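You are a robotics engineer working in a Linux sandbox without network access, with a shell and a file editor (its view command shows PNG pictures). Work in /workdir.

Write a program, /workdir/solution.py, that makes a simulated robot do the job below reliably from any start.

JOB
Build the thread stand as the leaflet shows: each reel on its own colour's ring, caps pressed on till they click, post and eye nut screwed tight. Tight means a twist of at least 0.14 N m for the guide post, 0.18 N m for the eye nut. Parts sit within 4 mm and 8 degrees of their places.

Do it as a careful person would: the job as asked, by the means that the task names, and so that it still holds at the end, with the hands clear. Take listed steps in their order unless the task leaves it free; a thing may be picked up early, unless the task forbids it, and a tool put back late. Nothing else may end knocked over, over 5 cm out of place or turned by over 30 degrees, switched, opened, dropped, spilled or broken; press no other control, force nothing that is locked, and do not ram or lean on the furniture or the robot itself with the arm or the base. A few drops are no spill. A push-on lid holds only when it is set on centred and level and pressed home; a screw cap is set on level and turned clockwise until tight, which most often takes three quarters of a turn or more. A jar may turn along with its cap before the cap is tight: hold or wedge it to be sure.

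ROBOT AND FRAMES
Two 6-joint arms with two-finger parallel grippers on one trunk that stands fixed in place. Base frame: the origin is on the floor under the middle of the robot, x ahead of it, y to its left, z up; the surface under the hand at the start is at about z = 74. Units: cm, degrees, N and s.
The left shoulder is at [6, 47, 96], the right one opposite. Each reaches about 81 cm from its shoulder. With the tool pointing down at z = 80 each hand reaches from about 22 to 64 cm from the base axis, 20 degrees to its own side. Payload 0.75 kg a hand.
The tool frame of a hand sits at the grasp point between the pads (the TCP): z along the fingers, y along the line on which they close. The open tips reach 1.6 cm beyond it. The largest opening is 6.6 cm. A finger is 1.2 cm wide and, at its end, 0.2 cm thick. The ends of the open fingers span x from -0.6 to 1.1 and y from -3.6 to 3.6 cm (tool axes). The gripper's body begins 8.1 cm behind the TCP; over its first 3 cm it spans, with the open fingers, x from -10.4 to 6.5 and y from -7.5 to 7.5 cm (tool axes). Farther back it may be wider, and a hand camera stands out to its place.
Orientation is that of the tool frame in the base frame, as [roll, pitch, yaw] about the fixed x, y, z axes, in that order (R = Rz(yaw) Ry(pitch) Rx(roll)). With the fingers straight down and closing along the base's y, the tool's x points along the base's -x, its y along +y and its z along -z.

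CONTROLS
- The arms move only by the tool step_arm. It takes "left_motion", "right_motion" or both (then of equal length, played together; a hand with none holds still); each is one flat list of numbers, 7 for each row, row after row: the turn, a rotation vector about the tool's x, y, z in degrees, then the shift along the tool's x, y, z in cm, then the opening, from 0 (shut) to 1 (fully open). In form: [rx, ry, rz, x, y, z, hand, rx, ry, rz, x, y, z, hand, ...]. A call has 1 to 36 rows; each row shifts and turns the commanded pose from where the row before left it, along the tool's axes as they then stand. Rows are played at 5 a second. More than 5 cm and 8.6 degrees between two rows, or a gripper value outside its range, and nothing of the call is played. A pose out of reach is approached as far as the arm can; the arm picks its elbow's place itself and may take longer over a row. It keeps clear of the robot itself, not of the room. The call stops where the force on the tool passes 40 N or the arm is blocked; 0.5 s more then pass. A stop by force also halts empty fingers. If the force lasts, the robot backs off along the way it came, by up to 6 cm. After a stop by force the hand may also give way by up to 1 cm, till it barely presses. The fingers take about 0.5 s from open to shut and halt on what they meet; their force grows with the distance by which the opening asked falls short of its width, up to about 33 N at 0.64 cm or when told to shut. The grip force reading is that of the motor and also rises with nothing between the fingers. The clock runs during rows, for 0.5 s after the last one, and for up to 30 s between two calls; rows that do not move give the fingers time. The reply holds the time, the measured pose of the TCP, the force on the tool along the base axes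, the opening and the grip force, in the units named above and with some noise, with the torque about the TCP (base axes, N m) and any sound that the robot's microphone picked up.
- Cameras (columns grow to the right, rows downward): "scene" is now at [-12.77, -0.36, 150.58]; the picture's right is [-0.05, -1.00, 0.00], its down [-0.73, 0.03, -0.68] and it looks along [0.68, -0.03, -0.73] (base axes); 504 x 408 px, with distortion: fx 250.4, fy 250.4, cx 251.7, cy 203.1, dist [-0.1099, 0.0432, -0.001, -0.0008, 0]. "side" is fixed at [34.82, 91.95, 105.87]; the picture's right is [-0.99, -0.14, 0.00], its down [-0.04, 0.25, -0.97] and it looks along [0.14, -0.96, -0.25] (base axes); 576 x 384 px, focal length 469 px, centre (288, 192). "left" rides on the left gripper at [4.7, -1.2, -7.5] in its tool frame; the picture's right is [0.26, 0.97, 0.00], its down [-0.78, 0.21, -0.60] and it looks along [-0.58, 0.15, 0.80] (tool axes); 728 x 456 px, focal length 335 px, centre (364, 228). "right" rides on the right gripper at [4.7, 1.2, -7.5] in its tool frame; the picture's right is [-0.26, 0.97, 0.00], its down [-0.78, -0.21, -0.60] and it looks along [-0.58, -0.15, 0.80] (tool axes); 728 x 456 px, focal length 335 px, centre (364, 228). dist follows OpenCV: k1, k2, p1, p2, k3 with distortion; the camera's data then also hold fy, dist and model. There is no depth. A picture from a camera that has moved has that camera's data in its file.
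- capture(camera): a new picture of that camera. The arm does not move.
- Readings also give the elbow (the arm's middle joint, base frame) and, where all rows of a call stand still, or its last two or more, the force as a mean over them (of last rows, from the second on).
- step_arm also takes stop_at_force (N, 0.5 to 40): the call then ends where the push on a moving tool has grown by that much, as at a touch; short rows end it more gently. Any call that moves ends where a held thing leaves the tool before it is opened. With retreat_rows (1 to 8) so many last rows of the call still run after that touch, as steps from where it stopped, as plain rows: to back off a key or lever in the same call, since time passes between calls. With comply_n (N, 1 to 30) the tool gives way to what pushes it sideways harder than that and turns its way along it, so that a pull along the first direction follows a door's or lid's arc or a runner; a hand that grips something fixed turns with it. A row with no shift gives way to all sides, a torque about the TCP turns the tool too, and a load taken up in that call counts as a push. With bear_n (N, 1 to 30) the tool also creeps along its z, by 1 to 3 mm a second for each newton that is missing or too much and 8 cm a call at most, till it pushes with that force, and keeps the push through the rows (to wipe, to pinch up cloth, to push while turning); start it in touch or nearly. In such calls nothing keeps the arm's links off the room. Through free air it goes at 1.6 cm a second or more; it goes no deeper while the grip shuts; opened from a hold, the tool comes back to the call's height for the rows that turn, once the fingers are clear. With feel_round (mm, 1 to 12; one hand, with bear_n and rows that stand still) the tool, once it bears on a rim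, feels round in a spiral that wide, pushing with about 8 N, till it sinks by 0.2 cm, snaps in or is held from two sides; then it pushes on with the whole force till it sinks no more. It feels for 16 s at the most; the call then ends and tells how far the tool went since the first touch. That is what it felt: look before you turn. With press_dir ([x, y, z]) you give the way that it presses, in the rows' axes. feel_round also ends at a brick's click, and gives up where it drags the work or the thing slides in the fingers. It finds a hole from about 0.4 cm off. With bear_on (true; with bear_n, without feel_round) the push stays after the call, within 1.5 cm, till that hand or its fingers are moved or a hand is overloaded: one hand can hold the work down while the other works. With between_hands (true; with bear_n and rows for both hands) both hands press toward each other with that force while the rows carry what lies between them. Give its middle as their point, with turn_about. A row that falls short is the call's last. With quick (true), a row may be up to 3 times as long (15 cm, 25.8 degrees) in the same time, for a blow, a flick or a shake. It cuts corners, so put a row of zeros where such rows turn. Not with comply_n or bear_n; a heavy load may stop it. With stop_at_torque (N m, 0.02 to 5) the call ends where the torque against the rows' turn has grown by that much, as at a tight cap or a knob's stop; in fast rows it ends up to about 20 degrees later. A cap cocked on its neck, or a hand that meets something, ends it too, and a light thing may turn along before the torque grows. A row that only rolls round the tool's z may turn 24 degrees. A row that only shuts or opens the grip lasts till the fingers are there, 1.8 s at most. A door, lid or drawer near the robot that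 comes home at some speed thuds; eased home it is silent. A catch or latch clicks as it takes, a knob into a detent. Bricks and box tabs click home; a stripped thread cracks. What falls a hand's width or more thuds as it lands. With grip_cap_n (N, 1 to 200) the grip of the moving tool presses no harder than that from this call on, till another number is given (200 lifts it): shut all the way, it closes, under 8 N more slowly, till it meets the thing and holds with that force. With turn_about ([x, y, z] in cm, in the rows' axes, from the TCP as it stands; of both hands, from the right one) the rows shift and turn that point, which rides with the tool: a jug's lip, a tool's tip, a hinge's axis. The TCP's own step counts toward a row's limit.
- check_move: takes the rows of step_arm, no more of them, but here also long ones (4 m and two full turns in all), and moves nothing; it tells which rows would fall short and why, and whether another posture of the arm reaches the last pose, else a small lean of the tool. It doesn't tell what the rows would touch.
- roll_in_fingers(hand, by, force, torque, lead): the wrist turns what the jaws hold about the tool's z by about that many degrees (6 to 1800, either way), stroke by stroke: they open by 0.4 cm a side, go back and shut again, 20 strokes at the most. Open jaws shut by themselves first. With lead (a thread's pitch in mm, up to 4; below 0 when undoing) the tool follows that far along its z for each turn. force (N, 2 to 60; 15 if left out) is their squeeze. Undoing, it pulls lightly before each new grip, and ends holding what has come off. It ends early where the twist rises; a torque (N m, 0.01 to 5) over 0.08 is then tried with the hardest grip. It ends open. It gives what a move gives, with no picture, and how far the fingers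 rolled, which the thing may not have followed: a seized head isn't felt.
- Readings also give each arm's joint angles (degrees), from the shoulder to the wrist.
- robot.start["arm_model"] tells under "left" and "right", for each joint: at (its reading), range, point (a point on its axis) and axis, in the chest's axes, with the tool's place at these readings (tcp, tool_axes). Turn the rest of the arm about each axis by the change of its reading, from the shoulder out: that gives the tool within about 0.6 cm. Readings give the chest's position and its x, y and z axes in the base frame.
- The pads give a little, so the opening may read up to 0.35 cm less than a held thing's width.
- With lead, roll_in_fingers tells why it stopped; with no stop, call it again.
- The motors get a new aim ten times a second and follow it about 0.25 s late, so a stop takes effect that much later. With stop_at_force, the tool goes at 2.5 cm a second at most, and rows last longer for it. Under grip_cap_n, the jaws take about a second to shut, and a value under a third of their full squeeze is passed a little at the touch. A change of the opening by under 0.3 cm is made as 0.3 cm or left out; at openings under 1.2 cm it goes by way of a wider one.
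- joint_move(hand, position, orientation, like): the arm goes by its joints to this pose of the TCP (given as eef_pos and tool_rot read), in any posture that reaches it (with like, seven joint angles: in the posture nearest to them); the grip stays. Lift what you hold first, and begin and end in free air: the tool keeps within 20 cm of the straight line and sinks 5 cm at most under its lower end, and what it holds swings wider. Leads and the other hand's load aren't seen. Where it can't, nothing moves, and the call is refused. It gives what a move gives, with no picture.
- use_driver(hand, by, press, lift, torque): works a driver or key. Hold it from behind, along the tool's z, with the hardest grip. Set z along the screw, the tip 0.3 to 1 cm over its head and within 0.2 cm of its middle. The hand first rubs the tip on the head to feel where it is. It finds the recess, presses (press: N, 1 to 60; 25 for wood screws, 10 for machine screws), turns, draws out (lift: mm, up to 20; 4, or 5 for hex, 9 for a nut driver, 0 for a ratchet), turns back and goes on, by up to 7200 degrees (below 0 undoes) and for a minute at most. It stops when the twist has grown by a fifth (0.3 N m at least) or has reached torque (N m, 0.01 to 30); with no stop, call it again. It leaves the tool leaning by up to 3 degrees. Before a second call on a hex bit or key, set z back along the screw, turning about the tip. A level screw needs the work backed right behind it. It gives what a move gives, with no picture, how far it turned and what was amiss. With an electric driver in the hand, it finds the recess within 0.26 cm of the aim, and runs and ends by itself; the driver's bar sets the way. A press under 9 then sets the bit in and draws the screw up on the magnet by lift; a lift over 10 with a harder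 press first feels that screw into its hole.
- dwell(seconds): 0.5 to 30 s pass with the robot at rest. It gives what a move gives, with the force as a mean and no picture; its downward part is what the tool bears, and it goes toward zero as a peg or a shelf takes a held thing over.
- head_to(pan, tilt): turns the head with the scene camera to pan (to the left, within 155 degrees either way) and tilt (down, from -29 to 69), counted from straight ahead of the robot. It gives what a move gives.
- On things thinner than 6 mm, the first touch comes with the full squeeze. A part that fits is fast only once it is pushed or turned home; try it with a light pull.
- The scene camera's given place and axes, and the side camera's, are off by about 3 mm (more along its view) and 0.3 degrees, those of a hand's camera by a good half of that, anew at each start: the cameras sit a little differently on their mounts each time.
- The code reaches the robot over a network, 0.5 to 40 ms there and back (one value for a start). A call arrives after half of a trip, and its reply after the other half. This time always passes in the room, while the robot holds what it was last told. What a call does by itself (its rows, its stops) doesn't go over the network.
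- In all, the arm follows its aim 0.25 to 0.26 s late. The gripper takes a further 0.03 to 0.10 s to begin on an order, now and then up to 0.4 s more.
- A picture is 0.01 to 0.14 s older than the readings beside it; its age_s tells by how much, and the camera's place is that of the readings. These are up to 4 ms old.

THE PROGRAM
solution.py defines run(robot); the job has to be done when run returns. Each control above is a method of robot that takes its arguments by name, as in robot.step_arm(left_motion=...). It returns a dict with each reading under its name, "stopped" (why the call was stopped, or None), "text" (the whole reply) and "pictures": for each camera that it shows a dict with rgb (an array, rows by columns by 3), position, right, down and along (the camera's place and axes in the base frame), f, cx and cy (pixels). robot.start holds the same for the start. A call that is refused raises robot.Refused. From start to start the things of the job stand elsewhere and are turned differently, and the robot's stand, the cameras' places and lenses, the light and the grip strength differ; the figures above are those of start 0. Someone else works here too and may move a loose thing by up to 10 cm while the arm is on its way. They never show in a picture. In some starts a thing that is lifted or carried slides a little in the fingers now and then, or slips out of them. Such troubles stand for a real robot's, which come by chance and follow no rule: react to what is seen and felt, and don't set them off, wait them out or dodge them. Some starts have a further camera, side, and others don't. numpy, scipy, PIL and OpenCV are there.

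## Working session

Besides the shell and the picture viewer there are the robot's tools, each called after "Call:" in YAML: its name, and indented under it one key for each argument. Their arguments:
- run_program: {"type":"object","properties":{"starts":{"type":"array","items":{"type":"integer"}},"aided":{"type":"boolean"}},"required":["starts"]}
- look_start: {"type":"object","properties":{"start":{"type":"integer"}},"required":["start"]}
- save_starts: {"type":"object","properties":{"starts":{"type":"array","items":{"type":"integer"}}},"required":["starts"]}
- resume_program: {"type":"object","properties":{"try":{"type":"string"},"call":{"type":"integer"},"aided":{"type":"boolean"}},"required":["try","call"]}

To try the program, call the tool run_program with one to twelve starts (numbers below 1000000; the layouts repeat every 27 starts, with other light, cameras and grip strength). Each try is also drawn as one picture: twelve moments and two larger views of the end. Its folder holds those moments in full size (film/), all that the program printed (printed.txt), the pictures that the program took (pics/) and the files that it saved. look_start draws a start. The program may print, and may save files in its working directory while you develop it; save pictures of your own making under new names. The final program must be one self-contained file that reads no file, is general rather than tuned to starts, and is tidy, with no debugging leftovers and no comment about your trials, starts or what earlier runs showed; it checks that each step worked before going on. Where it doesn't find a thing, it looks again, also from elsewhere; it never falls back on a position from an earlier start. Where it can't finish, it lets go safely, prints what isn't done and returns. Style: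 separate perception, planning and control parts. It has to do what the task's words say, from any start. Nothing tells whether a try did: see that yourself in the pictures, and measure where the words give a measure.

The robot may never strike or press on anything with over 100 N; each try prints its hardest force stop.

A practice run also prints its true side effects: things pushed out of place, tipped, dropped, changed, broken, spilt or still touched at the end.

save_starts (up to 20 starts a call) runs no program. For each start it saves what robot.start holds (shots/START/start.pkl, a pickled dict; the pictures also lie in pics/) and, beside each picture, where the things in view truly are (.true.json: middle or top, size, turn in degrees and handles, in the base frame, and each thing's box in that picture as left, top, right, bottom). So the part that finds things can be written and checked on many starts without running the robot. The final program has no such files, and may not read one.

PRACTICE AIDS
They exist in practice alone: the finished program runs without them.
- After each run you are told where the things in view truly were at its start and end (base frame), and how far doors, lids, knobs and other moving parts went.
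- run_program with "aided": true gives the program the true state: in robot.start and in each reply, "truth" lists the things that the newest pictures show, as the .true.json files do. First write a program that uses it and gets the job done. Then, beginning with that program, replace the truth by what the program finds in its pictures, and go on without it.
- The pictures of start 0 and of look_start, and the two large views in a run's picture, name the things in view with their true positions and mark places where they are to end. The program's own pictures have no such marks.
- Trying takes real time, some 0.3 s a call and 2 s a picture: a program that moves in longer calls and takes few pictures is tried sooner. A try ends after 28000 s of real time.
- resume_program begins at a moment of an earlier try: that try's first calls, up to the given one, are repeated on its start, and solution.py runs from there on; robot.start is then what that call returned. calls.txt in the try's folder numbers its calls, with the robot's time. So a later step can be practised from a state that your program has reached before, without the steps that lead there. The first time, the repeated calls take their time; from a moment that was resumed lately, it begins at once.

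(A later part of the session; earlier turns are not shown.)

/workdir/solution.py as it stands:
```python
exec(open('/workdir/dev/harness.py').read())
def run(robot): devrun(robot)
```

Call:
run_program:
  starts: [200,201,202,203,204,205]
  aided: true

```text
start 200: the program ran to its end; ended at 3001 s after 2179 calls; force stops 0; side effects: creel eye is still touched; picture: runs/019_start200/film.png
truly, at the start (base frame, cm): thread stand base middle [47.9, 2.5, 77.2], turned -176.0 degrees; spindle middle [50.7, 31.4, 79.4], turned -90.0 degrees; teal silk reel middle [30.8, -23.2, 76.5], turned 118.0 degrees; spindle middle [50.7, 26.4, 79.4], turned -90.0 degrees; silver silk reel middle [33.7, 17.7, 76.5], turned 0.0 degrees; spindle middle [50.7, 21.4, 79.4], turned -90.0 degrees; blue silk reel middle [37.1, 33.8, 76.5], turned 0.0 degrees; spindle middle [50.7, 16.4, 79.4], turned -90.0 degrees; green silk reel middle [38.7, -29.7, 76.5], turned 0.0 degrees; tension disc middle [56.4, -23.9, 75.5], turned -43.0 degrees; reel cap middle [45.2, -8.5, 75.7], turned 127.0 degrees; reel cap middle [49.8, 37.9, 75.2], turned 180.0 degrees; reel cap middle [33.2, -14.0, 75.7], turned 142.0 degrees; reel cap middle [45.4, -24.6, 75.7], turned -94.0 degrees; guide post middle [50.7, -11.6, 82.7], turned -90.0 degrees; eye nut middle [51.0, -34.7, 74.9], turned -116.0 degrees
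truly, at the end (base frame, cm): thread stand base middle [36.3, -2.8, 77.2], turned -179.0 degrees; spindle middle [40.6, -6.9, 81.0], turned -133.0 degrees; teal silk reel middle [40.4, 1.4, 81.2], turned 169.0 degrees; spindle middle [32.2, -7.1, 81.0], turned -134.0 degrees; silver silk reel middle [32.0, 1.3, 81.2], turned -159.0 degrees; spindle middle [32.0, 1.4, 81.0], turned -122.0 degrees; blue silk reel middle [32.3, -7.2, 81.2], turned -179.0 degrees; spindle middle [40.4, 1.5, 81.0], turned -42.0 degrees; green silk reel middle [40.6, -7.0, 81.2], turned -79.0 degrees; tension disc middle [36.3, -2.8, 92.3], turned -46.0 degrees; reel cap middle [40.6, -6.9, 84.9], turned 55.0 degrees; reel cap middle [32.0, 1.4, 84.9], turned 38.0 degrees; reel cap middle [40.4, 1.5, 84.9], turned 108.0 degrees; reel cap middle [32.2, -7.1, 84.9], turned -53.0 degrees; guide post middle [36.3, -2.8, 85.9], turned 16.0 degrees; eye nut middle [37.1, -2.8, 95.0], turned -150.0 degrees
#757 t1300 Setback: no hand can get at the nut.
#938 t1518 Setback: the nut won't go in.
#1147 t1773 Setback: the nut won't go in.
#1332 t1991 Setback: the nut won't go in.
#1523 t2221 Setback: the nut won't go in.
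#1694 t2421 Setback: the nut won't go in.
#1868 t2629 Setback: the nut won't go in.
#2051 t2854 Setback: the nut won't go in.
#2179 t3000 stall
    self.insert(ready[0], seat, ready[1])
    ~~~~~~~~~~~^^^^^^^^^^^^^^^^^^^^^^^^^^
  File "/workdir/src/r_build.py", line 90, in insert
    self.enter(hand, seat, q)
    ~~~~~~~~~~^^^^^^^^^^^^^^^
  File "<string>", line 49, in h
  File "/workdir/src/r_build.py", line 57, in enter
    hand.line(*over(-0.4 * dip), 1.0)
    ~~~~~~~~~^^^^^^^^^^^^^^^^^^^^^^^^
  File "/workdir/src/m_hand.py", line 135, in line
    self.follow(self.joints_for(p0 + (p - p0) * t, R0 @ exp_rot(turn * t)), **options)
    ~~~~~~~~~~~^^^^^^^^^^^^^^^^^^^^^^^^^^^^^^^^^^^^^^^^^^^^^^^^^^^^^^^^^^^^^^^^^^^^^^^
  File "/workdir/src/m_hand.py", line 105, in follow
    self.play(aims, rest, **options)
    ~~~~~~~~~^^^^^^^^^^^^^^^^^^^^^^^
  File "/workdir/src/m_hand.py", line 89, in play
    reply = self.robot.step_arm(**{self.side + "_motion": motion}, **options)
  File "<string>", line 12, in f
SystemExit: time limit

#2179 t3000 tries spi1 spi1 spi1 spi2 ree1 ree1 ree1 ree1 cap1 cap1 cap1 cap1 pos1 dis1

start 201: the program ran to its end; ended at 3006 s after 1266 calls; force stops 0; side effects: none; picture: runs/019_start201/film.png
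truly, at the start (base frame, cm): thread stand base middle [47.5, -7.5, 77.2], turned -90.0 degrees; spindle middle [51.5, 21.5, 79.4], turned -90.0 degrees; teal silk reel middle [55.5, -38.5, 76.5], turned -3.0 degrees; spindle middle [51.5, 16.5, 79.4], turned -90.0 degrees; silver silk reel middle [41.3, -20.6, 76.5], turned -3.0 degrees; spindle middle [51.5, 11.5, 79.4], turned -90.0 degrees; blue silk reel middle [51.6, 29.7, 75.9], turned 90.0 degrees; spindle middle [51.5, 6.5, 79.4], turned -90.0 degrees; green silk reel middle [29.9, -25.8, 76.5], turned -171.0 degrees; tension disc middle [59.1, -32.8, 75.5], turned -73.0 degrees; reel cap middle [43.7, 7.7, 75.7], turned 103.0 degrees; reel cap middle [36.2, 28.6, 75.1], turned 87.0 degrees; reel cap middle [34.9, -22.3, 75.7], turned -9.0 degrees; reel cap middle [43.4, -38.6, 75.7], turned -90.0 degrees; guide post middle [51.5, -21.5, 82.7], turned -90.0 degrees; eye nut middle [42.9, -34.5, 76.4], turned 5.0 degrees
truly, at the end (base frame, cm): thread stand base middle [36.6, -3.3, 77.2], turned -89.0 degrees; spindle middle [40.9, -7.5, 81.0], turned -132.0 degrees; teal silk reel middle [32.3, 0.8, 81.2], turned 157.0 degrees; spindle middle [40.8, 1.0, 81.0], turned -115.0 degrees; silver silk reel middle [32.6, -7.5, 81.2], turned -1.0 degrees; spindle middle [32.5, -7.6, 81.0], turned -104.0 degrees; blue silk reel middle [40.9, -7.4, 81.2], turned 68.0 degrees; spindle middle [32.3, 0.8, 81.0], turned -104.0 degrees; green silk reel middle [40.8, 0.9, 81.2], turned -73.0 degrees; tension disc middle [59.1, -32.8, 75.5], turned -73.0 degrees; reel cap middle [32.5, -7.6, 84.9], turned 121.0 degrees; reel cap middle [32.3, 0.8, 84.9], turned -3.0 degrees; reel cap middle [40.9, -7.5, 84.9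], turned 1.0 degrees; guide post middle [51.5, -21.5, 82.7], turned -90.0 degrees; eye nut middle [43.1, -34.5, 76.4], turned -10.0 degrees; thread stand board middle [44.5, -7.5, 75.3], turned -90.0 degrees
#570 t951 Setback: the left hand doesn't reach there.
#649 t1191 Setback: the cap wasn't where it had been.
#801 t1617 Setback: no cap is to be found.
#946 t2051 Setback: no cap is to be found.
#1092 t2465 Setback: no cap is to be found.
#1238 t2920 Setback: no cap is to be found.
#1266 t3006 /src/p_job.py", line 189, in hunt
    views += self.study(last)
             ~~~~~~~~~~^^^^^^
  File "<string>", line 49, in h
  File "/workdir/src/p_job.py", line 159, in study
    views = self.look_at(place)
  File "/workdir/src/p_job.py", line 109, in look_at
    self.move(hand, q)
    ~~~~~~~~~^^^^^^^^^
  File "/workdir/src/p_job.py", line 39, in move
    hand.travel(self.airspace(), q, margin)
    ~~~~~~~~~~~^^^^^^^^^^^^^^^^^^^^^^^^^^^^
  File "/workdir/src/m_hand.py", line 120, in travel
    self.follow(np.vstack(legs), free=False)
    ~~~~~~~~~~~^^^^^^^^^^^^^^^^^^^^^^^^^^^^^
  File "/workdir/src/m_hand.py", line 105, in follow
    self.play(aims, rest, **options)
    ~~~~~~~~~^^^^^^^^^^^^^^^^^^^^^^^
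  File "/workdir/src/m_hand.py", line 89, in play
    reply = self.robot.step_arm(**{self.side + "_motion": motion}, **options)
  File "<string>", line 12, in f
SystemExit: time limit

#1266 t3006 tries spi1 spi1 spi1 spi1 ree1 ree1 ree1 ree1 cap1 cap2 cap1 cap1

start 202: the program ran to its end; ended at 2206 s after 1427 calls; force stops 0; side effects: none; picture: runs/019_start202/film.png
truly, at the start (base frame, cm): thread stand base middle [47.5, -2.5, 77.2], turned -90.0 degrees; spindle middle [51.5, 26.5, 79.4], turned -90.0 degrees; teal silk reel middle [31.2, 4.8, 76.5], turned -180.0 degrees; spindle middle [51.5, 21.5, 79.4], turned -90.0 degrees; silver silk reel middle [30.1, 24.5, 76.5], turned 168.0 degrees; spindle middle [51.5, 16.5, 79.4], turned -90.0 degrees; blue silk reel middle [45.8, 35.0, 75.7], turned 74.0 degrees; spindle middle [51.5, 11.5, 79.4], turned -90.0 degrees; green silk reel middle [39.8, -15.7, 76.5], turned -1.0 degrees; tension disc middle [57.4, -16.7, 75.5], turned -115.0 degrees; reel cap middle [30.4, 32.0, 75.7], turned 143.0 degrees; reel cap middle [52.1, 33.6, 75.1], turned 95.0 degrees; reel cap middle [31.0, -8.4, 75.7], turned 127.0 degrees; reel cap middle [46.7, -31.9, 75.7], turned 42.0 degrees; guide post middle [51.5, -16.5, 82.7], turned -90.0 degrees; eye nut middle [53.4, -35.2, 76.4], turned -16.0 degrees
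truly, at the end (base frame, cm): thread stand base middle [35.3, -4.2, 77.2], turned -91.0 degrees; spindle middle [39.4, -8.5, 81.0], turned -135.0 degrees; teal silk reel middle [31.1, 0.1, 81.2], turned 70.0 degrees; spindle middle [39.5, -0.1, 81.0], turned -92.0 degrees; silver silk reel middle [31.1, -8.5, 81.2], turned -180.0 degrees; spindle middle [31.1, 0.1, 81.0], turned -106.0 degrees; blue silk reel middle [39.4, -8.5, 81.2], turned 88.0 degrees; spindle middle [31.0, -8.4, 81.0], turned -105.0 degrees; green silk reel middle [39.4, -0.2, 81.2], turned 163.0 degrees; tension disc middle [35.3, -4.3, 92.3], turned -158.0 degrees; reel cap middle [39.5, -0.1, 84.9], turned 140.0 degrees; reel cap middle [31.1, 0.1, 84.9], turned 51.0 degrees; reel cap middle [39.4, -8.5, 84.9], turned 120.0 degrees; reel cap middle [31.0, -8.4, 84.9], turned 82.0 degrees; guide post middle [35.3, -4.2, 85.9], turned -100.0 degrees; eye nut middle [35.3, -4.2, 94.3], turned -77.0 degrees
#1080 t1689 Setback: the nut won't go in.
#1364 t2118    #1364 step_arm stopped in row 11 (right hand): the held thing left the tool; the commanded pose is now the measured one ['stopped in row 11 (right hand): the held thing left the tool; the commanded pose is now the measured one']
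#1367 t2122 Setback: the right hand stopped: stopped in row 11 (right hand): the held thing left the tool; the commanded pose is now the measured one.
#1376 t2139 Setback: the base wasn't where it had been.
#1427 t2206 The thread stand is built.
#1427 t2206 tries spi2 spi1 spi2 spi2 ree1 ree1 ree1 ree1 cap1 cap1 cap1 cap2 pos1 dis3 nut3

start 203: the program ran to its end; ended at 2008 s after 1152 calls; force stops 0; side effects: none; picture: runs/019_start203/film.png
truly, at the start (base frame, cm): thread stand base middle [47.5, 2.5, 77.2], turned -90.0 degrees; spindle middle [51.5, 31.5, 79.4], turned -90.0 degrees; teal silk reel middle [34.8, -10.1, 76.5], turned -2.0 degrees; spindle middle [51.5, 26.5, 79.4], turned -90.0 degrees; silver silk reel middle [42.1, -9.1, 76.5], turned -2.0 degrees; spindle middle [51.5, 21.5, 79.4], turned -90.0 degrees; blue silk reel middle [50.1, 36.3, 76.5], turned 55.0 degrees; spindle middle [51.5, 16.5, 79.4], turned -90.0 degrees; green silk reel middle [30.2, -11.9, 76.5], turned -162.0 degrees; tension disc middle [57.9, -10.8, 75.5], turned 49.0 degrees; reel cap middle [41.8, 24.0, 75.7], turned -124.0 degrees; reel cap middle [40.6, 42.2, 74.6], turned -17.0 degrees; reel cap middle [36.7, -29.6, 75.7], turned -19.0 degrees; reel cap middle [44.1, -33.2, 75.2], turned 68.0 degrees; guide post middle [51.5, -11.5, 82.7], turned -90.0 degrees; eye nut middle [45.9, -26.9, 76.4], turned -75.0 degrees
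truly, at the end (base frame, cm): thread stand base middle [35.6, -4.0, 77.2], turned -89.0 degrees; spindle middle [39.8, 0.2, 81.0], turned 169.0 degrees; teal silk reel middle [31.4, 0.3, 81.2], turned -100.0 degrees; spindle middle [39.9, -8.1, 81.0], turned -133.0 degrees; silver silk reel middle [31.5, -8.1, 81.2], turned 138.0 degrees; spindle middle [31.4, 0.2, 81.0], turned -105.0 degrees; blue silk reel middle [39.8, -8.2, 81.2], turned 79.0 degrees; spindle middle [31.5, -8.2, 81.0], turned -118.0 degrees; green silk reel middle [39.8, 0.3, 81.2], turned 178.0 degrees; tension disc middle [35.6, -4.0, 92.3], turned 68.0 degrees; reel cap middle [31.4, 0.2, 84.9], turned -155.0 degrees; reel cap middle [39.8, 0.2, 84.9], turned 23.0 degrees; reel cap middle [39.9, -8.1, 84.9], turned -2.0 degrees; reel cap middle [31.5, -8.2, 84.9], turned 70.0 degrees; guide post middle [35.6, -4.0, 85.9], turned 31.0 degrees; eye nut middle [35.6, -4.0, 94.3], turned -79.0 degrees
#1053 t1782    #1053 step_arm stopped in row 6 (right hand): the held thing left the tool; the commanded pose is now the measured one ['stopped in row 6 (right hand): the held thing left the tool; the commanded pose is now the measured one']
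#1056 t1786 Setback: the right hand stopped: stopped in row 6 (right hand): the held thing left the tool; the commanded pose is now the measured one.
#1065 t1804 Setback: the base isn't to be seen.
#1075 t1825 Setback: the base isn't to be seen.
#1084 t1847 Setback: the base isn't to be seen.
#1093 t1869 Setback: the base isn't to be seen.
#1104 t1892 Setback: the base isn't to be seen.
#1113 t1914 Setback: the base isn't to be seen.
#1123 t1937 Setback: the base isn't to be seen.
#1133 t1959 Setback: the base isn't to be seen.
#1142 t1981 Setback: the base isn't to be seen.
#1151 t2003 Giving up: the base isn't to be seen.
#1152 t2008 Not done: eye nut.
#1152 t2008 tries spi1 spi1 spi1 spi1 ree1 ree2 ree1 ree1 cap1 cap1 cap2 cap1 pos1 dis2 nut1

start 204: the program ran to its end; ended at 3001 s after 2078 calls; force stops 0; side effects: creel cap0 is still touched; creel cap3 is still touched; picture: runs/019_start204/film.png
truly, at the start (base frame, cm): thread stand base middle [50.0, -2.0, 77.2], turned -114.0 degrees; spindle middle [51.5, 26.5, 79.4], turned -90.0 degrees; teal silk reel middle [33.0, -12.5, 76.5], turned -1.0 degrees; spindle middle [51.5, 21.5, 79.4], turned -90.0 degrees; silver silk reel middle [47.5, 11.2, 76.5], turned -1.0 degrees; spindle middle [51.5, 16.5, 79.4], turned -90.0 degrees; blue silk reel middle [46.4, 35.7, 75.4], turned -168.0 degrees; spindle middle [51.5, 11.5, 79.4], turned -90.0 degrees; green silk reel middle [56.7, -34.1, 76.5], turned -1.0 degrees; tension disc middle [50.8, -25.4, 75.5], turned 78.0 degrees; reel cap middle [55.4, 36.1, 74.6], turned -165.0 degrees; reel cap middle [37.4, 30.7, 75.7], turned 169.0 degrees; reel cap middle [32.1, -3.3, 75.7], turned 88.0 degrees; reel cap middle [42.2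, -33.3, 75.7], turned 93.0 degrees; guide post middle [51.5, -16.5, 82.7], turned -90.0 degrees; eye nut middle [48.8, -34.0, 76.4], turned 71.0 degrees
truly, at the end (base frame, cm): thread stand base middle [36.4, -1.8, 77.2], turned -119.0 degrees; spindle middle [42.1, -0.2, 81.0], turned -108.0 degrees; teal silk reel middle [34.9, 3.9, 81.2], turned -119.0 degrees; spindle middle [38.1, -7.5, 81.0], turned -111.0 degrees; silver silk reel middle [30.7, -3.3, 81.2], turned -140.0 degrees; spindle middle [34.9, 3.9, 80.9], turned -105.0 degrees; blue silk reel middle [38.1, -7.5, 81.2], turned 54.0 degrees; spindle middle [30.7, -3.4, 81.0], turned -125.0 degrees; green silk reel middle [42.2, -0.2, 81.2], turned -50.0 degrees; tension disc middle [50.7, -25.3, 75.5], turned 78.0 degrees; reel cap middle [34.8, 3.8, 86.3], turned -52.0 degrees; reel cap middle [42.1, -0.2, 84.9], turned 152.0 degrees; reel cap middle [38.1, -7.5, 84.9], turned 165.0 degrees; reel cap middle [35.0, 3.8, 84.9], turned 29.0 degrees; guide post middle [51.5, -16.4, 82.7], turned -90.0 degrees; eye nut middle [48.9, -33.9, 76.4], turned -17.0 degrees
#802 t1408 Setback: the right hand doesn't reach there.
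#1022 t1702 Setback: the cap won't go in.
#1199 t1910 Setback: the cap won't go in.
#1371 t2118 Setback: the cap won't go in.
#1584 t2380 Setback: the cap won't go in.
#1772 t2602 Setback: the cap won't go in.
#2028 t2930 Setback: the cap won't go in.
#2078 t3001 ady[1])
    ~~~~~~~~~~~^^^^^^^^^^^^^^^^^^^^^^^^^^
  File "/workdir/src/r_build.py", line 90, in insert
    self.enter(hand, seat, q)
    ~~~~~~~~~~^^^^^^^^^^^^^^^
  File "<string>", line 49, in h
  File "/workdir/src/r_build.py", line 61, in enter
    if hand.trim(p, R, hand.held.along(0), 0.15 if seat.shape is REEL else 0.05, 0.22, dip) and self.push_in(hand, seat):
       ~~~~~~~~~^^^^^^^^^^^^^^^^^^^^^^^^^^^^^^^^^^^^^^^^^^^^^^^^^^^^^^^^^^^^^^^^^^^^^^^^^^^
  File "<string>", line 49, in h
  File "/workdir/src/m_hand.py", line 159, in trim
    self.play(self.goal + self.sag + np.vstack([far, np.linspace(far, near, 3)]), 1)
    ~~~~~~~~~^^^^^^^^^^^^^^^^^^^^^^^^^^^^^^^^^^^^^^^^^^^^^^^^^^^^^^^^^^^^^^^^^^^^^^^
  File "/workdir/src/m_hand.py", line 89, in play
    reply = self.robot.step_arm(**{self.side + "_motion": motion}, **options)
  File "<string>", line 12, in f
SystemExit: time limit

#2078 t3001 tries spi2 spi1 spi1 spi1 ree1 ree1 ree1 ree1 cap1 cap1 cap1

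start 205: the program ran to its end; ended at 2270 s after 1398 calls; force stops 0; side effects: none; picture: runs/019_start205/film.png
truly, at the start (base frame, cm): thread stand base middle [33.5, 13.9, 77.2], turned -88.0 degrees; spindle middle [51.5, 21.5, 79.4], turned -90.0 degrees; teal silk reel middle [46.2, -17.8, 76.5], turned 159.0 degrees; spindle middle [51.5, 16.5, 79.4], turned -90.0 degrees; silver silk reel middle [45.3, 11.5, 76.5], turned 160.0 degrees; spindle middle [51.5, 11.5, 79.4], turned -90.0 degrees; blue silk reel middle [51.2, 30.8, 75.4], turned 23.0 degrees; spindle middle [51.5, 6.5, 79.4], turned -90.0 degrees; green silk reel middle [66.1, -43.2, 75.4], turned 145.0 degrees; tension disc middle [56.9, -19.0, 75.5], turned -114.0 degrees; reel cap middle [32.6, -14.3, 75.7], turned 180.0 degrees; reel cap middle [35.1, 32.8, 74.6], turned -9.0 degrees; reel cap middle [39.3, -31.6, 75.7], turned 18.0 degrees; reel cap middle [46.8, -46.3, 74.6], turned -156.0 degrees; guide post middle [51.5, -21.5, 82.7], turned -90.0 degrees; eye nut middle [42.5, -38.9, 76.4], turned 115.0 degrees
truly, at the end (base frame, cm): thread stand base middle [35.9, 1.3, 77.2], turned -89.0 degrees; spindle middle [40.1, -2.8, 81.0], turned -123.0 degrees; teal silk reel middle [31.5, 5.5, 81.2], turned -89.0 degrees; spindle middle [40.0, 5.6, 81.0], turned -104.0 degrees; silver silk reel middle [31.8, -2.8, 81.2], turned 111.0 degrees; spindle middle [31.7, -2.9, 81.0], turned -103.0 degrees; blue silk reel middle [40.0, -2.8, 81.2], turned 71.0 degrees; spindle middle [31.6, 5.5, 81.0], turned -104.0 degrees; green silk reel middle [39.9, 5.6, 81.2], turned 2.0 degrees; tension disc middle [35.8, 1.4, 92.3], turned -117.0 degrees; reel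 cap middle [31.6, 5.5, 84.9], turned -159.0 degrees; reel cap middle [40.0, 5.6, 84.9], turned 19.0 degrees; reel cap middle [31.7, -2.9, 84.9], turned 51.0 degrees; reel cap middle [40.1, -2.8, 84.9], turned -106.0 degrees; guide post middle [35.9, 1.3, 85.9], turned -81.0 degrees; eye nut middle [35.9, 1.3, 94.3], turned -108.0 degrees
and): the held thing left the tool; the commanded pose is now the measured one ['stopped in row 8 (right hand): the held thing left the tool; the commanded pose is now the measured one']
#1157 t1904 Setback: the right hand stopped: stopped in row 8 (right hand): the held thing left the tool; the commanded pose is now the measured one.
#1171 t1931    #1171 step_arm stopped in row 4 (right hand): the held thing left the tool; the commanded pose is now the measured one ['stopped in row 4 (right hand): the held thing left the tool; the commanded pose is now the measured one']
#1174 t1935 Setback: the right hand stopped: stopped in row 4 (right hand): the held thing left the tool; the commanded pose is now the measured one.
#1187 t1960    #1187 step_arm stopped in row 8 (right hand): the held thing left the tool; the commanded pose is now the measured one ['stopped in row 8 (right hand): the held thing left the tool; the commanded pose is now the measured one']
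#1189 t1962 Setback: the right hand doesn't reach there.
#1194 t1979    #1194 step_arm None ['left hand out of reach, approached as far as the arm can: row 25 (row 25: the arm is stretched; short by 0.6 cm and 1.0 degrees)']
#1194 t1979 Setback: the left hand stopped: out of reach.
#1206 t1998    #1206 step_arm stopped in row 1 (left hand): the held thing left the tool; the commanded pose is now the measured one ['stopped in row 1 (left hand): the held thing left the tool; the commanded pose is now the measured one']
#1209 t2002 Setback: the left hand stopped: stopped in row 1 (left hand): the held thing left the tool; the commanded pose is now the measured one.
#1312 t2141    #1312 step_arm stopped in row 2 (left hand): the held thing left the tool; the commanded pose is now the measured one ['stopped in row 2 (left hand): the held thing left the tool; the commanded pose is now the measured one']
#1314 t2144 Setback: the left hand doesn't reach there.
#1324 t2165 Setback: the base isn't to be seen.
#1394 t2260    #1394 step_arm stopped in row 7 (left hand): the held thing left the tool; the commanded pose is now the measured one ['stopped in row 7 (left hand): the held thing left the tool; the commanded pose is now the measured one']
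#1397 t2264 Giving up: the left hand stopped: stopped in row 7 (left hand): the held thing left the tool; the commanded pose is now the measured one.
#1398 t2270 Not done: eye nut.
#1398 t2270 tries spi1 spi1 spi1 spi1 ree1 ree1 ree1 ree1 cap1 cap2 cap1 cap1 pos1 dis1 nut5
```

```bash
cd /workdir; sed -n '/take post/,$p' runs/019_start202/log.txt | cut -c1-230 | head -120
```

```text
#676 t1117 take post right [51.52 -16.37 82.65] [0.00 0.00 1.00] lean 0 pitch 0 hold [0.35 0.00 5.80]
      in hand #689 t1140 moved [-0.01 -0.01 -0.17] 0.1 deg
    held [0.31 -0.01 5.54] 0 w 2.45
#689 t1140 enter guide post lean 0
    #696 t1151 hover r 0.17 t 0.02 z 0.44 | peck r -0.09 t 0.01 z -0.27 | bear r -0.12 t 0.02 z -0.51 Fz 10 | end r 0.08 t 0.01 z -0.51 True
    seen guide post 0.69/131 [0.04 0.14 0.53] 0.1
#707 t1166 screw guide post lift 0.53
    seen guide post 0.63/144 [0.03 0.02 0.51] 0.5
 0.01    #717 t1188 stroke [36.16 -2.80 90.26] fr 0.01 0.10 0.10 0.11 0.09 -> False j6 150 w 2.47
 0.08    #734 t1222 stroke [36.05 -2.85 90.34] fr 0.08 0.12 0.13 0.10 0.11 -> False j6 150 w 2.48
 0.07    #752 t1257 stroke [36.14 -2.78 90.27] fr 0.07 0.12 0.09 0.11 0.08 -> False j6 150 w 2.47
 0.09    #767 t1289 stroke [36.02 -2.73 90.04] fr 0.09 0.10 0.10 0.08 0.10 -> False j6 150 w 2.5
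 0.10    #782 t1319 stroke [36.06 -2.75 90.06] fr 0.10 0.10 0.26 0.38 0.36 0.33 0.25 0.11 0.23 0.39 0.56 0.51 -> True j6 28 w 2.45
    seen guide post 0.61/134 [-0.01 0.00 0.12] 0.5
#809 t1349 take disc right [57.50 -16.36 75.51] [0.00 0.00 1.00] lean 17 pitch -18 hold [0.26 0.00 1.39]
    held [0.30 -0.03 1.28] -18 w 3.52
#820 t1368 enter tension disc lean 18
    #824 t1375 hover r -0.01 t 0.04 z 0.39 | peck r -0.02 t -0.04 z -0.18 | bear r -0.02 t 0.07 z -1.70 Fz 2 | end r 0.04 t -0.13 z -1.20 False
    #836 t1386 hover r 0.03 t 0.01 z 0.47 | peck r 0.10 t -0.08 z 0.03 | end r 0.10 t -0.08 z 0.03 False
    #849 t1403 hover r -0.01 t 0.08 z 0.34 | peck r -0.02 t 0.04 z -0.46 | bear r 0.00 t 0.07 z -1.69 Fz 7 | end r -0.07 t -0.03 z -1.66 True
    seen tension disc 0.88/138 [-0.05 -0.08 -0.01] 0.8
#860 t1413 take nut right [53.51 -35.06 76.34] [0.28 0.96 0.00] lean 29 pitch 59 hold [0.00 0.00 0.55]
      in hand #870 t1432 moved [-0.03 0.02 -0.26] 3.6 deg
    held [0.02 0.02 0.27] 56 w 2.43
#870 t1432 set_down [51.13 -33.87 76.65] [0.00 0.00 1.00] lean 56
    left [('nut', [51.0, -33.5, 76.7], 4)]
#878 t1446 take nut right [50.98 -33.49 76.65] [0.01 0.08 1.00] lean 4 pitch 0 hold [0.35 0.00 0.30]
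      follow_up nut 0.73/66 [-0.01 -0.03 -0.49]
    held [0.29 -0.01 0.29] -1 w 2.38
#889 t1464 enter eye nut lean 2
    #900 t1481 hover r -0.04 t -0.06 z 0.26 | peck r -0.08 t 0.04 z -0.15 | bear r -0.08 t 0.04 z -0.15 Fz 8 | end r -0.06 t 0.06 z -0.22 False
    #916 t1499 hover r -0.08 t 0.02 z 0.44 | peck r -0.15 t -0.01 z -0.20 | bear r -0.15 t -0.01 z -0.20 Fz 15      in hand #922 t1504 moved [-0.00 -0.06 -0.05] 7.1 deg
 | end r -0.34 t 0.02 z -0.11 False
    #927 t1509 hover r 0.12 t -0.00 z 0.28 | peck r 0.16 t 0.01 z 0.04 | end r 0.16 t 0.01 z 0.04 False
    #936 t1520 hover r -0.08 t 0.07 z 0.33 | peck r -0.12 t 0.08 z 0.04 | end r -0.12 t 0.08 z 0.04 False
    #941 t1524 hover r 0.01 t 0.08 z 0.40 | peck r 0.03 t 0.08 z 0.06 | end r 0.03 t 0.08 z 0.06 False
      trim failed #955 t1542
    #962 t1550 hover r 0.14 t 0.08 z 0.61 | peck r 0.19 t 0.03 z 0.06 | end r 0.19 t 0.03 z 0.06 False
    #969 t1558 hover r -0.11 t -0.11 z 0.30 | peck r -0.10 t -0.11 z 0.04 | end r -0.10 t -0.11 z 0.04 False
    #978 t1568 hover r 0.13 t -0.19 z 0.30 | peck r 0.10 t -0.19 z 0.06 | end r 0.10 t -0.19 z 0.06 False
      trim failed #992 t1587
    #998 t1593 hover r 0.15 t -0.10 z 0.32 | peck r 0.10 t -0.07 z 0.07 | end r 0.10 t -0.07 z 0.07 False
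    #1006 t1602 hover r -0.18 t 0.09 z 0.38 | peck r -0.20 t 0.03 z 0.05 | end r -0.20 t 0.03 z 0.05 False
    #1015 t1612 hover r 0.11 t 0.22 z 0.36 | peck r 0.15 t 0.19 z 0.07 | end r 0.15 t 0.19 z 0.07 False
    #1024 t1623 hover r -0.14 t -0.22 z 0.45 | peck r -0.10 t -0.21 z 0.08 | end r -0.10 t -0.21 z 0.08 False
    #1031 t1631 hover r 0.25 t 0.05 z 0.28 | peck r 0.31 t 0.08 z 0.09 | end r 0.31 t 0.08 z 0.09 False
    #1040 t1642 hover r -0.23 t -0.01 z 0.44 | peck r -0.24 t 0.00 z 0.05 | end r -0.24 t 0.00 z 0.05 False
    #1048 t1651 hover r 0.18 t -0.22 z 0.56 | peck r 0.16 t -0.20 z 0.07 | end r 0.16 t -0.20 z 0.07 False
    #1060 t1666 hover r -0.15 t 0.11 z 0.28 | peck r -0.15 t 0.12 z 0.00 | end r -0.15 t 0.12 z 0.00 False
    #1067 t1673 hover r 0.29 t -0.11 z 0.45 | peck r 0.26 t -0.08 z 0.04 | end r 0.26 t -0.08 z 0.04 False
    #1077 t1685 hover r -0.32 t 0.08 z 0.46 | peck r -0.36 t 0.15 z -0.12 | end r -0.36 t 0.15 z -0.12 False
!!! Setback: the nut won't go in.
#1080 t1689 recover [('left', 3.96, None), ('right', 2.38, 'nut')]
#1083 t1692 enter eye nut lean 4
    #1090 t1701 hover r -0.04 t 0.05 z 0.51 | peck r -0.05 t 0.06 z -0.07 | end r -0.05 t 0.06 z -0.07 False
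    #1103 t1717 hover r -0.00 t -0.11 z 0.24 | peck r -0.04 t 0.01 z -0.09 | end r -0.04 t 0.01 z -0.09 False
    #1113 t1729 hover r 0.07 t -0.02 z 0.20 | peck r 0.01 t 0.01 z -0.23 | bear r 0.02 t -0.01 z -0.23 Fz 13 | end r 0.01 t -0.07 z -0.24 True
    seen eye nut 0.75/84 [-0.02 0.01 0.40] 1.0
#1123 t1739 screw eye nut lift 0.40
    seen eye nut 0.74/85 [-0.06 -0.01 0.36] 0.7
 0.05    #1131 t1753 stroke [36.10 -2.96 93.68] fr 0.05 0.10 0.09 0.10 0.10 -> False j6 150 w 2.41
 0.09    #1149 t1788 stroke [35.99 -2.92 93.30] fr 0.09 0.10 0.12 0.10 0.12 -> False j6 150 w 2.41
 0.09    #1166 t1822 stroke [35.94 -3.00 93.33] fr 0.09 0.11 0.09 0.10 0.11 -> False j6 150 w 2.43
 0.11    #1182 t1854 stroke [35.97 -2.89 93.29] fr 0.11 0.10 0.14 0.10 0.11 -> False j6 150 w 2.45
 0.09    #1197 t1884 stroke [36.11 -2.93 93.24] fr 0.09 0.10 0.08 0.12 0.09 -> False j6 150 w 2.48
 0.07    #1214 t1918 stroke [36.10 -2.90 93.07] fr 0.07 0.09 0.11 0.11 0.12 -> False j6 150 w 2.41
 0.09    #1229 t1948 stroke [36.09 -2.96 93.09] fr 0.09 0.14 0.11 0.12 0.08 -> False j6 150 w 2.41
 0.07    #1246 t1982 stroke [36.04 -2.88 93.25] fr 0.07 0.11 0.12 0.23 0.32 0.33 0.43 0.35 0.38 0.31 0.33 0.31 0.30 0.22 0.16 0.16 0.18 0.26 0.36 0.43 0.35 0.34 0.35 0.29 0.26 0.21 0.21 -> False j6 139 w 2.41
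 0.09    #1303 t2045 stroke [36.05 -2.97 93.20] fr 0.09 0.09 0.21 0.31 0.28 0.26 0.24 0.22 0.12 0.20 0.24 0.39 0.36 0.36 0.30 0.30 0.24 0.19 0.16 0.16 0.27 0.36 0.44 0.37 -> False j6 64 w 2.4
 0.10    #1360 t2108 stroke [35.91 -2.91 93.14] fr 0.10 0.13!!!    #1364 step_arm stopped in row 11 (right hand): the held thing left the tool; the commanded pose is now the measured one ['stopped in row 11 (right hand): the held 
!!! Setback: the right hand stopped: stopped in row 11 (right hand): the held thing left the tool; the commanded pose is now the measured one.
#1367 t2122 recover [('left', 3.96, None), ('right', 4.0, None)]
#1370 t2125 screw eye nut lift 0.00
!!! Setback: the base wasn't where it had been.
#1376 t2139 recover [('left', 3.96, None), ('right', 4.0, None)]
#1379 t2142 screw eye nut lift 0.00
    seen eye nut 0.62/60 [0.10 0.08 -0.43] 1.8
 0.07    #1390 t2164 stroke [35.31 -4.13 93.05] fr 0.07 0.16 0.26 0.40 0.34 0.38 0.36 0.33 0.29 0.26 0.21 0.15 0.14 0.21 0.38 0.30 0.44 0.40 -> True j6 36 w 2.4
    seen eye nut 0.69/59 [0.11 0.09 -0.38] 2.2
!!! The thread stand is built.
```

```bash
cd /workdir; for s in 200 201 202 203 204 205; do echo $s $(ls runs/019_start$s/pics/*.png | wc -l) $(stat -c '%y' runs/019_start$s/pics/000_scene.png runs/019_start$s/surveyed.pkl runs/019_start$s/log.txt runs/019_start$s/film.png | cut -c12-19); done; stat -c '%y' solution.py; ls -la --time-style=full-iso runs/019_start202/pics | awk '{print $7,$9}' | grep png | awk 'NR%15==0' | cut -c1-8,19-; tail -3 runs/019_start202/calls.txt; ls runs/019_start202 | head -50; nproc; free -g
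```

```text
200 337 00:00:00 14:18:47 16:03:24 00:00:00
201 414 00:00:00 14:17:45 15:31:40 00:00:00
202 209 00:00:00 14:19:08 15:26:39 00:00:00
203 197 00:00:00 14:17:45 15:19:41 00:00:00
204 339 00:00:00 14:19:39 16:38:53 00:00:00
205 185 00:00:00 14:19:40 15:32:22 00:00:00
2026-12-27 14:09:03.667211017 +0000
00:00:00 036_right.png
00:00:00 077_right.png
00:00:00 1058_right.png
00:00:00 116_right.png
00:00:00 169_scene.png
00:00:00 256_left.png
00:00:00 330_left.png
00:00:00 424_left.png
00:00:00 504_left.png
00:00:00 585_right.png
00:00:00 662_right.png
00:00:00 751_right.png
00:00:00 917_right.png
1425 2200.6 s step_arm
1426 2200.6 s capture
1427 2206.3 s step_arm
at_1083.pkl
at_1123.pkl
at_1370.pkl
at_1379.pkl
at_143.pkl
at_192.pkl
at_232.pkl
at_254.pkl
at_337.pkl
at_383.pkl
at_416.pkl
at_455.pkl
at_494.pkl
at_530.pkl
at_561.pkl
at_600.pkl
at_629.pkl
at_676.pkl
at_707.pkl
at_809.pkl
at_860.pkl
at_878.pkl
calls.txt
film
film.png
log.txt
pics
printed.txt
sheet0.jpg
solution.py
surveyed.pkl
2
               total        used        free      shared  buff/cache   available
Mem:               3           0           3           0           0           3
Swap:              0           0           0
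```

```bash
cd /workdir; for s in 200 202 204; do echo $s; ls -ltr --time-style=full-iso runs/019_start$s/*.pkl | awk '{print substr($7,1,8),$9}' | sed 's/runs.*at_//;s/.pkl//' | while read t n; do echo -n "$n@$t(t$(awk -v n=$n '$1==n{print int($2)}' runs/019_start$s/calls.txt)) "; done; echo; done
```

```text
200
runs/019_start200/surveyed@14:18:47(t) 133@14:22:35(t360) 166@14:24:09(t410) 201@14:25:38(t455) 236@14:27:00(t504) 285@14:29:02(t560) 319@14:30:27(t608) 335@14:31:21(t637) 369@14:33:00(t681) 408@14:34:50(t735) 440@14:36:22(t778) 468@14:37:47(t822) 486@14:38:38(t852) 515@14:39:59(t891) 544@14:41:14(t930) 571@14:42:35(t972) 603@14:44:37(t1028) 685@14:51:13(t1182) 715@14:52:46(t1220) 735@14:53:47(t1254) 753@14:54:54(t1288) 760@14:55:21(t1304) 941@15:03:48(t1521) 950@15:04:27(t1537) 1150@15:12:35(t1776) 1335@15:19:31(t1994) 1526@15:27:06(t2224) 1697@15:34:25(t2424) 1871@15:44:59(t2632) 2054@15:57:18(t2857) 
202
runs/019_start202/surveyed@14:19:08(t) 143@14:22:54(t387) 192@14:25:04(t455) 232@14:26:38(t507) 254@14:27:34(t542) 337@14:30:25(t647) 383@14:32:12(t703) 416@14:33:42(t742) 455@14:35:31(t801) 494@14:37:13(t857) 530@14:38:48(t905) 561@14:40:07(t955) 600@14:41:52(t1010) 629@14:43:26(t1053) 676@14:45:58(t1117) 707@14:47:52(t1166) 809@14:55:28(t1349) 860@14:57:49(t1413) 878@14:58:49(t1446) 1083@15:07:17(t1692) 1123@15:08:48(t1739) 1370@15:23:40(t2125) 1379@15:24:03(t2142) 
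204
runs/019_start204/surveyed@14:19:39(t) 163@14:24:26(t427) 207@14:26:16(t489) 239@14:27:38(t530) 275@14:29:02(t575) 310@14:30:22(t621) 346@14:32:09(t680) 366@14:33:08(t719) 404@14:34:56(t767) 435@14:36:14(t802) 468@14:37:48(t851) 488@14:38:47(t890) 506@14:39:40(t921) 524@14:40:31(t953) 542@14:41:23(t983) 560@14:42:35(t1016) 579@14:43:44(t1050) 597@14:44:53(t1081) 616@14:46:06(t1114) 634@14:47:10(t1144) 651@14:48:17(t1174) 668@14:49:18(t1203) 687@14:50:18(t1235) 707@14:51:32(t1268) 742@14:53:28(t1319) 775@14:55:11(t1368) 805@14:56:51(t1411) 826@14:58:10(t1457) 1025@15:11:40(t1705) 1202@15:22:44(t1913) 1374@15:33:49(t2121) 1587@15:56:15(t2383) 1775@16:08:38(t2605) 2031@16:34:04(t2933) 
```

```bash
cd /workdir; sed -n '/take post/,$p' runs/019_start200/log.txt | cut -c1-200 | head -64; echo ======; sed -n '/take post/,$p' runs/019_start203/log.txt | cut -c1-200 | head -48
```

```text
#571 t972 take post right [50.75 -11.38 82.68] [0.00 0.00 1.00] lean 0 pitch 0 hold [0.35 0.00 5.00]
    held [0.37 -0.01 5.05] 0 w 2.46
#584 t996 enter guide post lean 1
    #590 t1011 hover r 0.04 t -0.05 z 0.29 | peck r 0.15 t -0.11 z -0.21 | bear r 0.15 t -0.04 z -0.66 Fz 12 | end r 0.16 t 0.02 z -0.73 True
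    seen guide post 0.55/127 [0.15 0.15 0.50] 0.1
#603 t1028 screw guide post lift 0.50
    seen guide post 0.63/145 [0.06 0.05 0.43] 0.8
 0.06    #610 t1046 stroke [36.25 -2.71 90.32] fr 0.06 0.09 0.10 0.11 0.08 -> False j6 149 w 2.52
 0.09    #624 t1075 stroke [36.31 -2.65 90.23] fr 0.09 0.10 0.08 0.11 0.11 -> False j6 149 w 2.49
 0.07    #638 t1104 stroke [36.36 -2.74 90.15] fr 0.07 0.13 0.09 0.08 0.10 -> False j6 148 w 2.46
 0.09    #652 t1133 stroke [36.33 -2.68 89.98] fr 0.09 0.09 0.12 0.15 0.09 -> False j6 149 w 2.46
 0.07    #666 t1162 stroke [36.28 -2.76 89.99] fr 0.07 0.27 0.31 0.31 0.35 0.35 0.55 0.54 -> True j6 -62 w 2.44
    seen guide post 0.56/137 [0.07 0.07 0.07] 0.2
#685 t1182 take disc right [56.46 -23.69 75.51] [-0.00 -0.00 1.00] lean 0 pitch 0 hold [0.35 0.00 1.25]
    held [0.32 -0.03 1.17] 1 w 3.45
#695 t1197 enter tension disc lean 1
    #701 t1207 hover r 0.02 t 0.06 z 0.56 | peck r 0.01 t 0.02 z -0.36 | bear r 0.02 t 0.05 z -1.71 Fz 2 | end r -0.06 t 0.07 z -1.67 True
    seen tension disc 0.65/155 [-0.10 0.00 -0.06] 1.0
#715 t1220 take nut right [51.20 -34.48 74.78] [-0.76 0.39 -0.51] lean 13 pitch -132 hold [1.09 0.00 1.77]
    held [1.03 -0.06 1.84] -132 w 2.41
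#727 t1243 set_down [49.24 -28.88 76.35] [-0.50 0.87 0.00] lean 42
    left [('nut', [49.0, -28.6, 76.3], 88)]
#735 t1254 take nut right [48.99 -28.59 76.26] [-0.49 0.87 0.03] lean 46 pitch -42 hold [0.75 0.00 0.65]
    held [0.80 -0.03 0.65] -41 w 2.38
#744 t1273 set_down [49.24 -28.88 76.65] [0.00 0.00 1.00] lean 41
      in hand #746 t1280 moved [-0.17 -0.04 0.41] 4.3 deg
      follow_up nut 0.80/65 [-0.08 0.10 -0.68]
    left [('nut', [48.8, -29.0, 75.5], 12)]
      follow_up nut 0.51/115 [0.23 -0.14 0.93]
#757 t1300 study [48.79 -29.03 75.54] 2 + [] - [] missing []
!!! Setback: no hand can get at the nut.
#757 t1300 recover [('left', 3.94, None), ('right', 4.0, None)]
#760 t1304 take nut right [49.02 -29.17 76.47] [-0.00 0.00 1.00] lean 0 pitch 0 hold [0.35 0.00 0.50]
      in hand #768 t1313 moved [0.33 0.07 -0.26] 17.5 deg
    held [0.67 0.07 0.24] -17 w 2.44
#768 t1313 enter eye nut lean 17
    #772 t1323 hover r -0.03 t 0.03 z 0.27 | peck r -0.03 t 0.00 z -0.03 | end r -0.03 t 0.00 z -0.03 False
    #780 t1333 hover r -0.01 t -0.07 z 0.54 | peck r 0.01 t -0.07 z -0.05 | end r 0.01 t -0.07 z -0.05 False
    #790 t1345 hover r 0.09 t -0.11 z 0.52 | peck r 0.05 t -0.15 z -0.08 | end r 0.05 t -0.15 z -0.08 False
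    #796 t1351 hover r -0.06 t 0.13 z 0.21 | peck r -0.14 t 0.00 z -0.05 | end r -0.14 t 0.00 z -0.05 False
    #803 t1359 hover r 0.12 t 0.08 z 0.38 | peck r 0.06 t -0.05 z -0.04 | end r 0.06 t -0.05 z -0.04 False
    #810 t1366 hover r -0.12 t 0.02 z 0.53 | peck r -0.13 t -0.03 z -0.08 | end r -0.13 t -0.03 z -0.08 False
    #818 t1376 hover r 0.14 t -0.15 z 0.37 | peck r 0.13 t -0.14 z -0.04 | end r 0.13 t -0.14 z -0.04 False
    #829 t1389 hover r -0.14 t 0.07 z 0.37 | peck r -0.13 t -0.00 z -0.07 | end r -0.13 t -0.00 z -0.07 False
    #838 t1400 hover r -0.06 t -0.11 z 0.53 | peck r 0.04 t -0.12 z -0.03 | end r 0.04 t -0.12 z -0.03 False
    #849 t1414 hover r 0.03 t 0.17 z 0.58 | peck r 0.04 t 0.17 z 0.14 | end r 0.04 t 0.17 z 0.14 False
    #860 t1428 hover r 0.08 t -0.26 z 0.58 | peck r 0.07 t -0.28 z -0.04 | end r 0.07 t -0.28 z -0.04 False
    #867 t1435 hover r -0.08 t 0.19 z 0.37 | peck r -0.07 t 0.19 z 0.15 | end r -0.07 t 0.19 z 0.15 False
    #875 t1444 hover r 0.18 t 0.11 z 0.42 | peck r 0.19 t 0.10 z 0.09 | end r 0.19 t 0.10 z 0.09 False
    #884 t1455 hover r -0.18 t -0.02 z 0.41 | peck r -0.13 t -0.05 z -0.06 | end r -0.13 t -0.05 z -0.06 False
    #893 t1466 hover r 0.19 t -0.17 z 0.47 | peck r 0.29 t -0.21 z -0.00 | end r 0.29 t -0.21 z -0.00 False
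    #899 t1472 hover r -0.17 t 0.15 z 0.18 | peck r -0.24 t 0.03 z -0.05 | end r -0.24 t 0.03 z -0.05 False
    #907 t1481 hover r -0.01 t -0.23 z 0.61 | peck r -0.04 t -0.23 z -0.07 | end r -0.04 t -0.23 z -0.07 False
    #915 t1490 hover r -0.02 t 0.27 z 0.50 | peck r 0.04 t 0.27 z 0.11 | end r 0.04 t 0.27 z 0.11 False
    #927 t1505 hover r 0.03 t -0.28 z 0.35 | peck r 0.08 t -0.28 z -0.08 | end r 0.08 t -0.28 z -0.08 False
    #935 t1514 hover r -0.16 t 0.32 z 0.31 | peck r -0.18 t 0.31 z 0.17 | end r -0.18 t 0.31 z 0.17 False
!!! Setback: the nut won't go in.
#938 t1518 recover [('left', 3.94, None), ('right', 2.38, 'nut')]
#941 t1521 set_down [49.24 -28.88 76.65] [0.00 0.00 1.00] lean 18
      follow_up nut 0.61/48 [-0.01 0.01 -0.58]
    left [('nut', [49.2, -28.8, 76.3], 0)]
#950 t1537 take nut right [49.16 -28.78 76.34] [0.00 0.00 1.00] lean 0 pitch 0 hold [0.35 0.00 0.50]
      in hand #958 t1548 moved [0.17 0.02 0.40] 18.5 deg
    held [0.50 0.02 0.95] -18 w 2.44
======
#600 t1018 take post right [51.57 -11.73 82.68] [0.00 0.00 1.00] lean 0 pitch 0 hold [0.35 0.00 5.00]
      trim failed #610 t1036
      in hand #613 t1039 moved [-0.05 -0.01 -0.24] 0.3 deg
    held [0.31 -0.01 5.11] 0 w 2.45
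#613 t1039 enter guide post lean 0
    #622 t1057 hover r 0.17 t -0.06 z 0.56 | peck r -0.22 t -0.06 z -0.40 | bear r -0.18 t -0.01 z -0.52 Fz 8 | end r -0.01 t 0.03 z -0.50 True
    seen guide post 0.70/132 [0.02 0.03 0.46] 0.1
#633 t1071 screw guide post lift 0.46
    seen guide post 0.74/147 [0.05 0.03 0.46] 0.5
 0.08    #645 t1096 stroke [36.29 -2.87 90.34] fr 0.08 0.11 0.13 0.11 0.10 -> False j6 148 w 2.52
 0.08    #662 t1130 stroke [36.18 -2.96 90.29] fr 0.08 0.10 0.09 0.12 0.09 -> False j6 148 w 2.52
 0.07    #679 t1164 stroke [36.25 -2.94 90.23] fr 0.07 0.09 0.12 0.08 0.04 -> False j6 148 w 2.52
 0.09    #697 t1199 stroke [36.25 -3.06 89.98] fr 0.09 0.11 0.14 0.06 0.07 -> False j6 148 w 2.48
 0.10    #715 t1235 stroke [36.19 -2.85 89.98] fr 0.10 0.07 0.22 0.26 0.18 0.32 0.42 0.39 0.58 0.57 -> True j6 12 w 2.45
    seen guide post 0.65/125 [-0.01 0.07 0.10] 0.1
#737 t1260 take disc right [57.93 -11.07 75.49] [0.00 -0.00 1.00] lean 17 pitch 18 hold [0.44 0.00 1.39]
    held [0.46 -0.04 1.23] 18 w 3.46
#748 t1277 enter tension disc lean 18
    #758 t1292 hover r -0.03 t 0.07 z 0.33 | peck r -0.02 t 0.06 z -0.22 | bear r -0.02 t 0.03 z -0.26 Fz 3 | end r 0.04 t 0.04 z -0.21 False
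    #776 t1313 hover r 0.02 t 0.04 z 0.44 | peck r 0.04 t -0.04 z -0.54 | bear r 0.02 t -0.08 z -1.75 Fz 3 | end r 0.10 t -0.05 z -1.72 True
    seen tension disc 0.76/150 [0.10 0.06 -0.12] 0.7
#790 t1326 take nut right [46.03 -27.09 76.27] [-0.85 -0.53 -0.00] lean 43 pitch 48 hold [-0.10 0.00 0.70]
    held [-0.21 -0.03 0.82] 47 w 2.42
#800 t1352 set_down [49.02 -28.22 76.65] [0.00 0.00 1.00] lean 47
    left [('nut', [49.0, -28.3, 76.6], 0)]
#809 t1372 take nut right [49.02 -28.26 76.63] [0.00 -0.00 1.00] lean 0 pitch 0 hold [0.35 0.00 0.30]
    held [0.22 -0.04 0.23] -1 w 2.38
#822 t1393 enter eye nut lean 1
      trim failed #835 t1414
    #842 t1422 hover r 0.04 t -0.03 z 0.40 | peck r 0.05 t -0.03 z -0.37 | bear r 0.06 t -0.04 z -0.38 Fz 13 | end r 0.04 t -0.00 z -0.36 True
    seen eye nut 0.74/83 [-0.01 0.02 0.43] 1.1
#852 t1431 screw eye nut lift 0.43
    seen eye nut 0.75/86 [-0.01 -0.00 0.41] 1.2
 0.09    #862 t1449 stroke [36.28 -2.94 93.54] fr 0.09 0.11 0.08 0.08 0.08 -> False j6 148 w 2.45
 0.10    #876 t1478 stroke [36.12 -2.94 93.46] fr 0.10 0.12 0.12 0.11 0.09 -> False j6 148 w 2.42
 0.09    #893 t1512 stroke [36.22 -3.00 93.41] fr 0.09 0.14 0.08 0.14 0.10 -> False j6 148 w 2.42
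 0.09    #912 t1549 stroke [36.26 -2.99 93.24] fr 0.09 0.13 0.13 0.10 0.11 -> False j6 148 w 2.42
 0.08    #932 t1587 stroke [36.30 -2.90 93.10] fr 0.08 0.10 0.12 0.15 0.10 -> False j6 148 w 2.42
 0.08    #949 t1621 stroke [36.25 -2.99 93.21] fr 0.08 0.08 0.10 0.08 0.13 -> False j6 148 w 2.42
 0.07    #964 t1652 stroke [36.11 -3.00 93.27] fr 0.07 0.13 0.08 0.08 0.10 -> False j6 148 w 2.42
 0.08    #980 t1684 stroke [36.10 -3.03 93.27] fr 0.08 0.13 0.19 0.26 0.31 0.25 0.24 0.12 0.12 0.21 0.28 0.35 0.36 0.41 0.33 0.42 0.34 0.36 0.30 0.28 0.26 0.22 0.12 0.21 0.26 -> False j6 58 w 2.38
 0.09    #1033 t1741 stroke [36.20 -2.94 93.22] fr 0.09 0.19 0.19 0.19 0.20 -> False j6 148 w 2.42
 0.11    #1049 t1773 stroke [36.12 -3.02 93.32] fr 0.11 0.20!!!    #1053 step_arm stopped in row 6 (right hand): the held thing left the tool; the commanded pose is now the measured one ['stopped in r
!!! Setback: the right hand stopped: stopped in row 6 (right hand): the held thing left the tool; the commanded pose is now the measured one.
#1056 t1786 recover [('left', 4.03, None), ('right', 3.99, None)]
#1059 t1789 screw eye nut lift 0.00
!!! Setback: the base isn't to be seen.
#1065 t1804 recover [('left', 4.03, None), ('right', 3.99, None)]
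```

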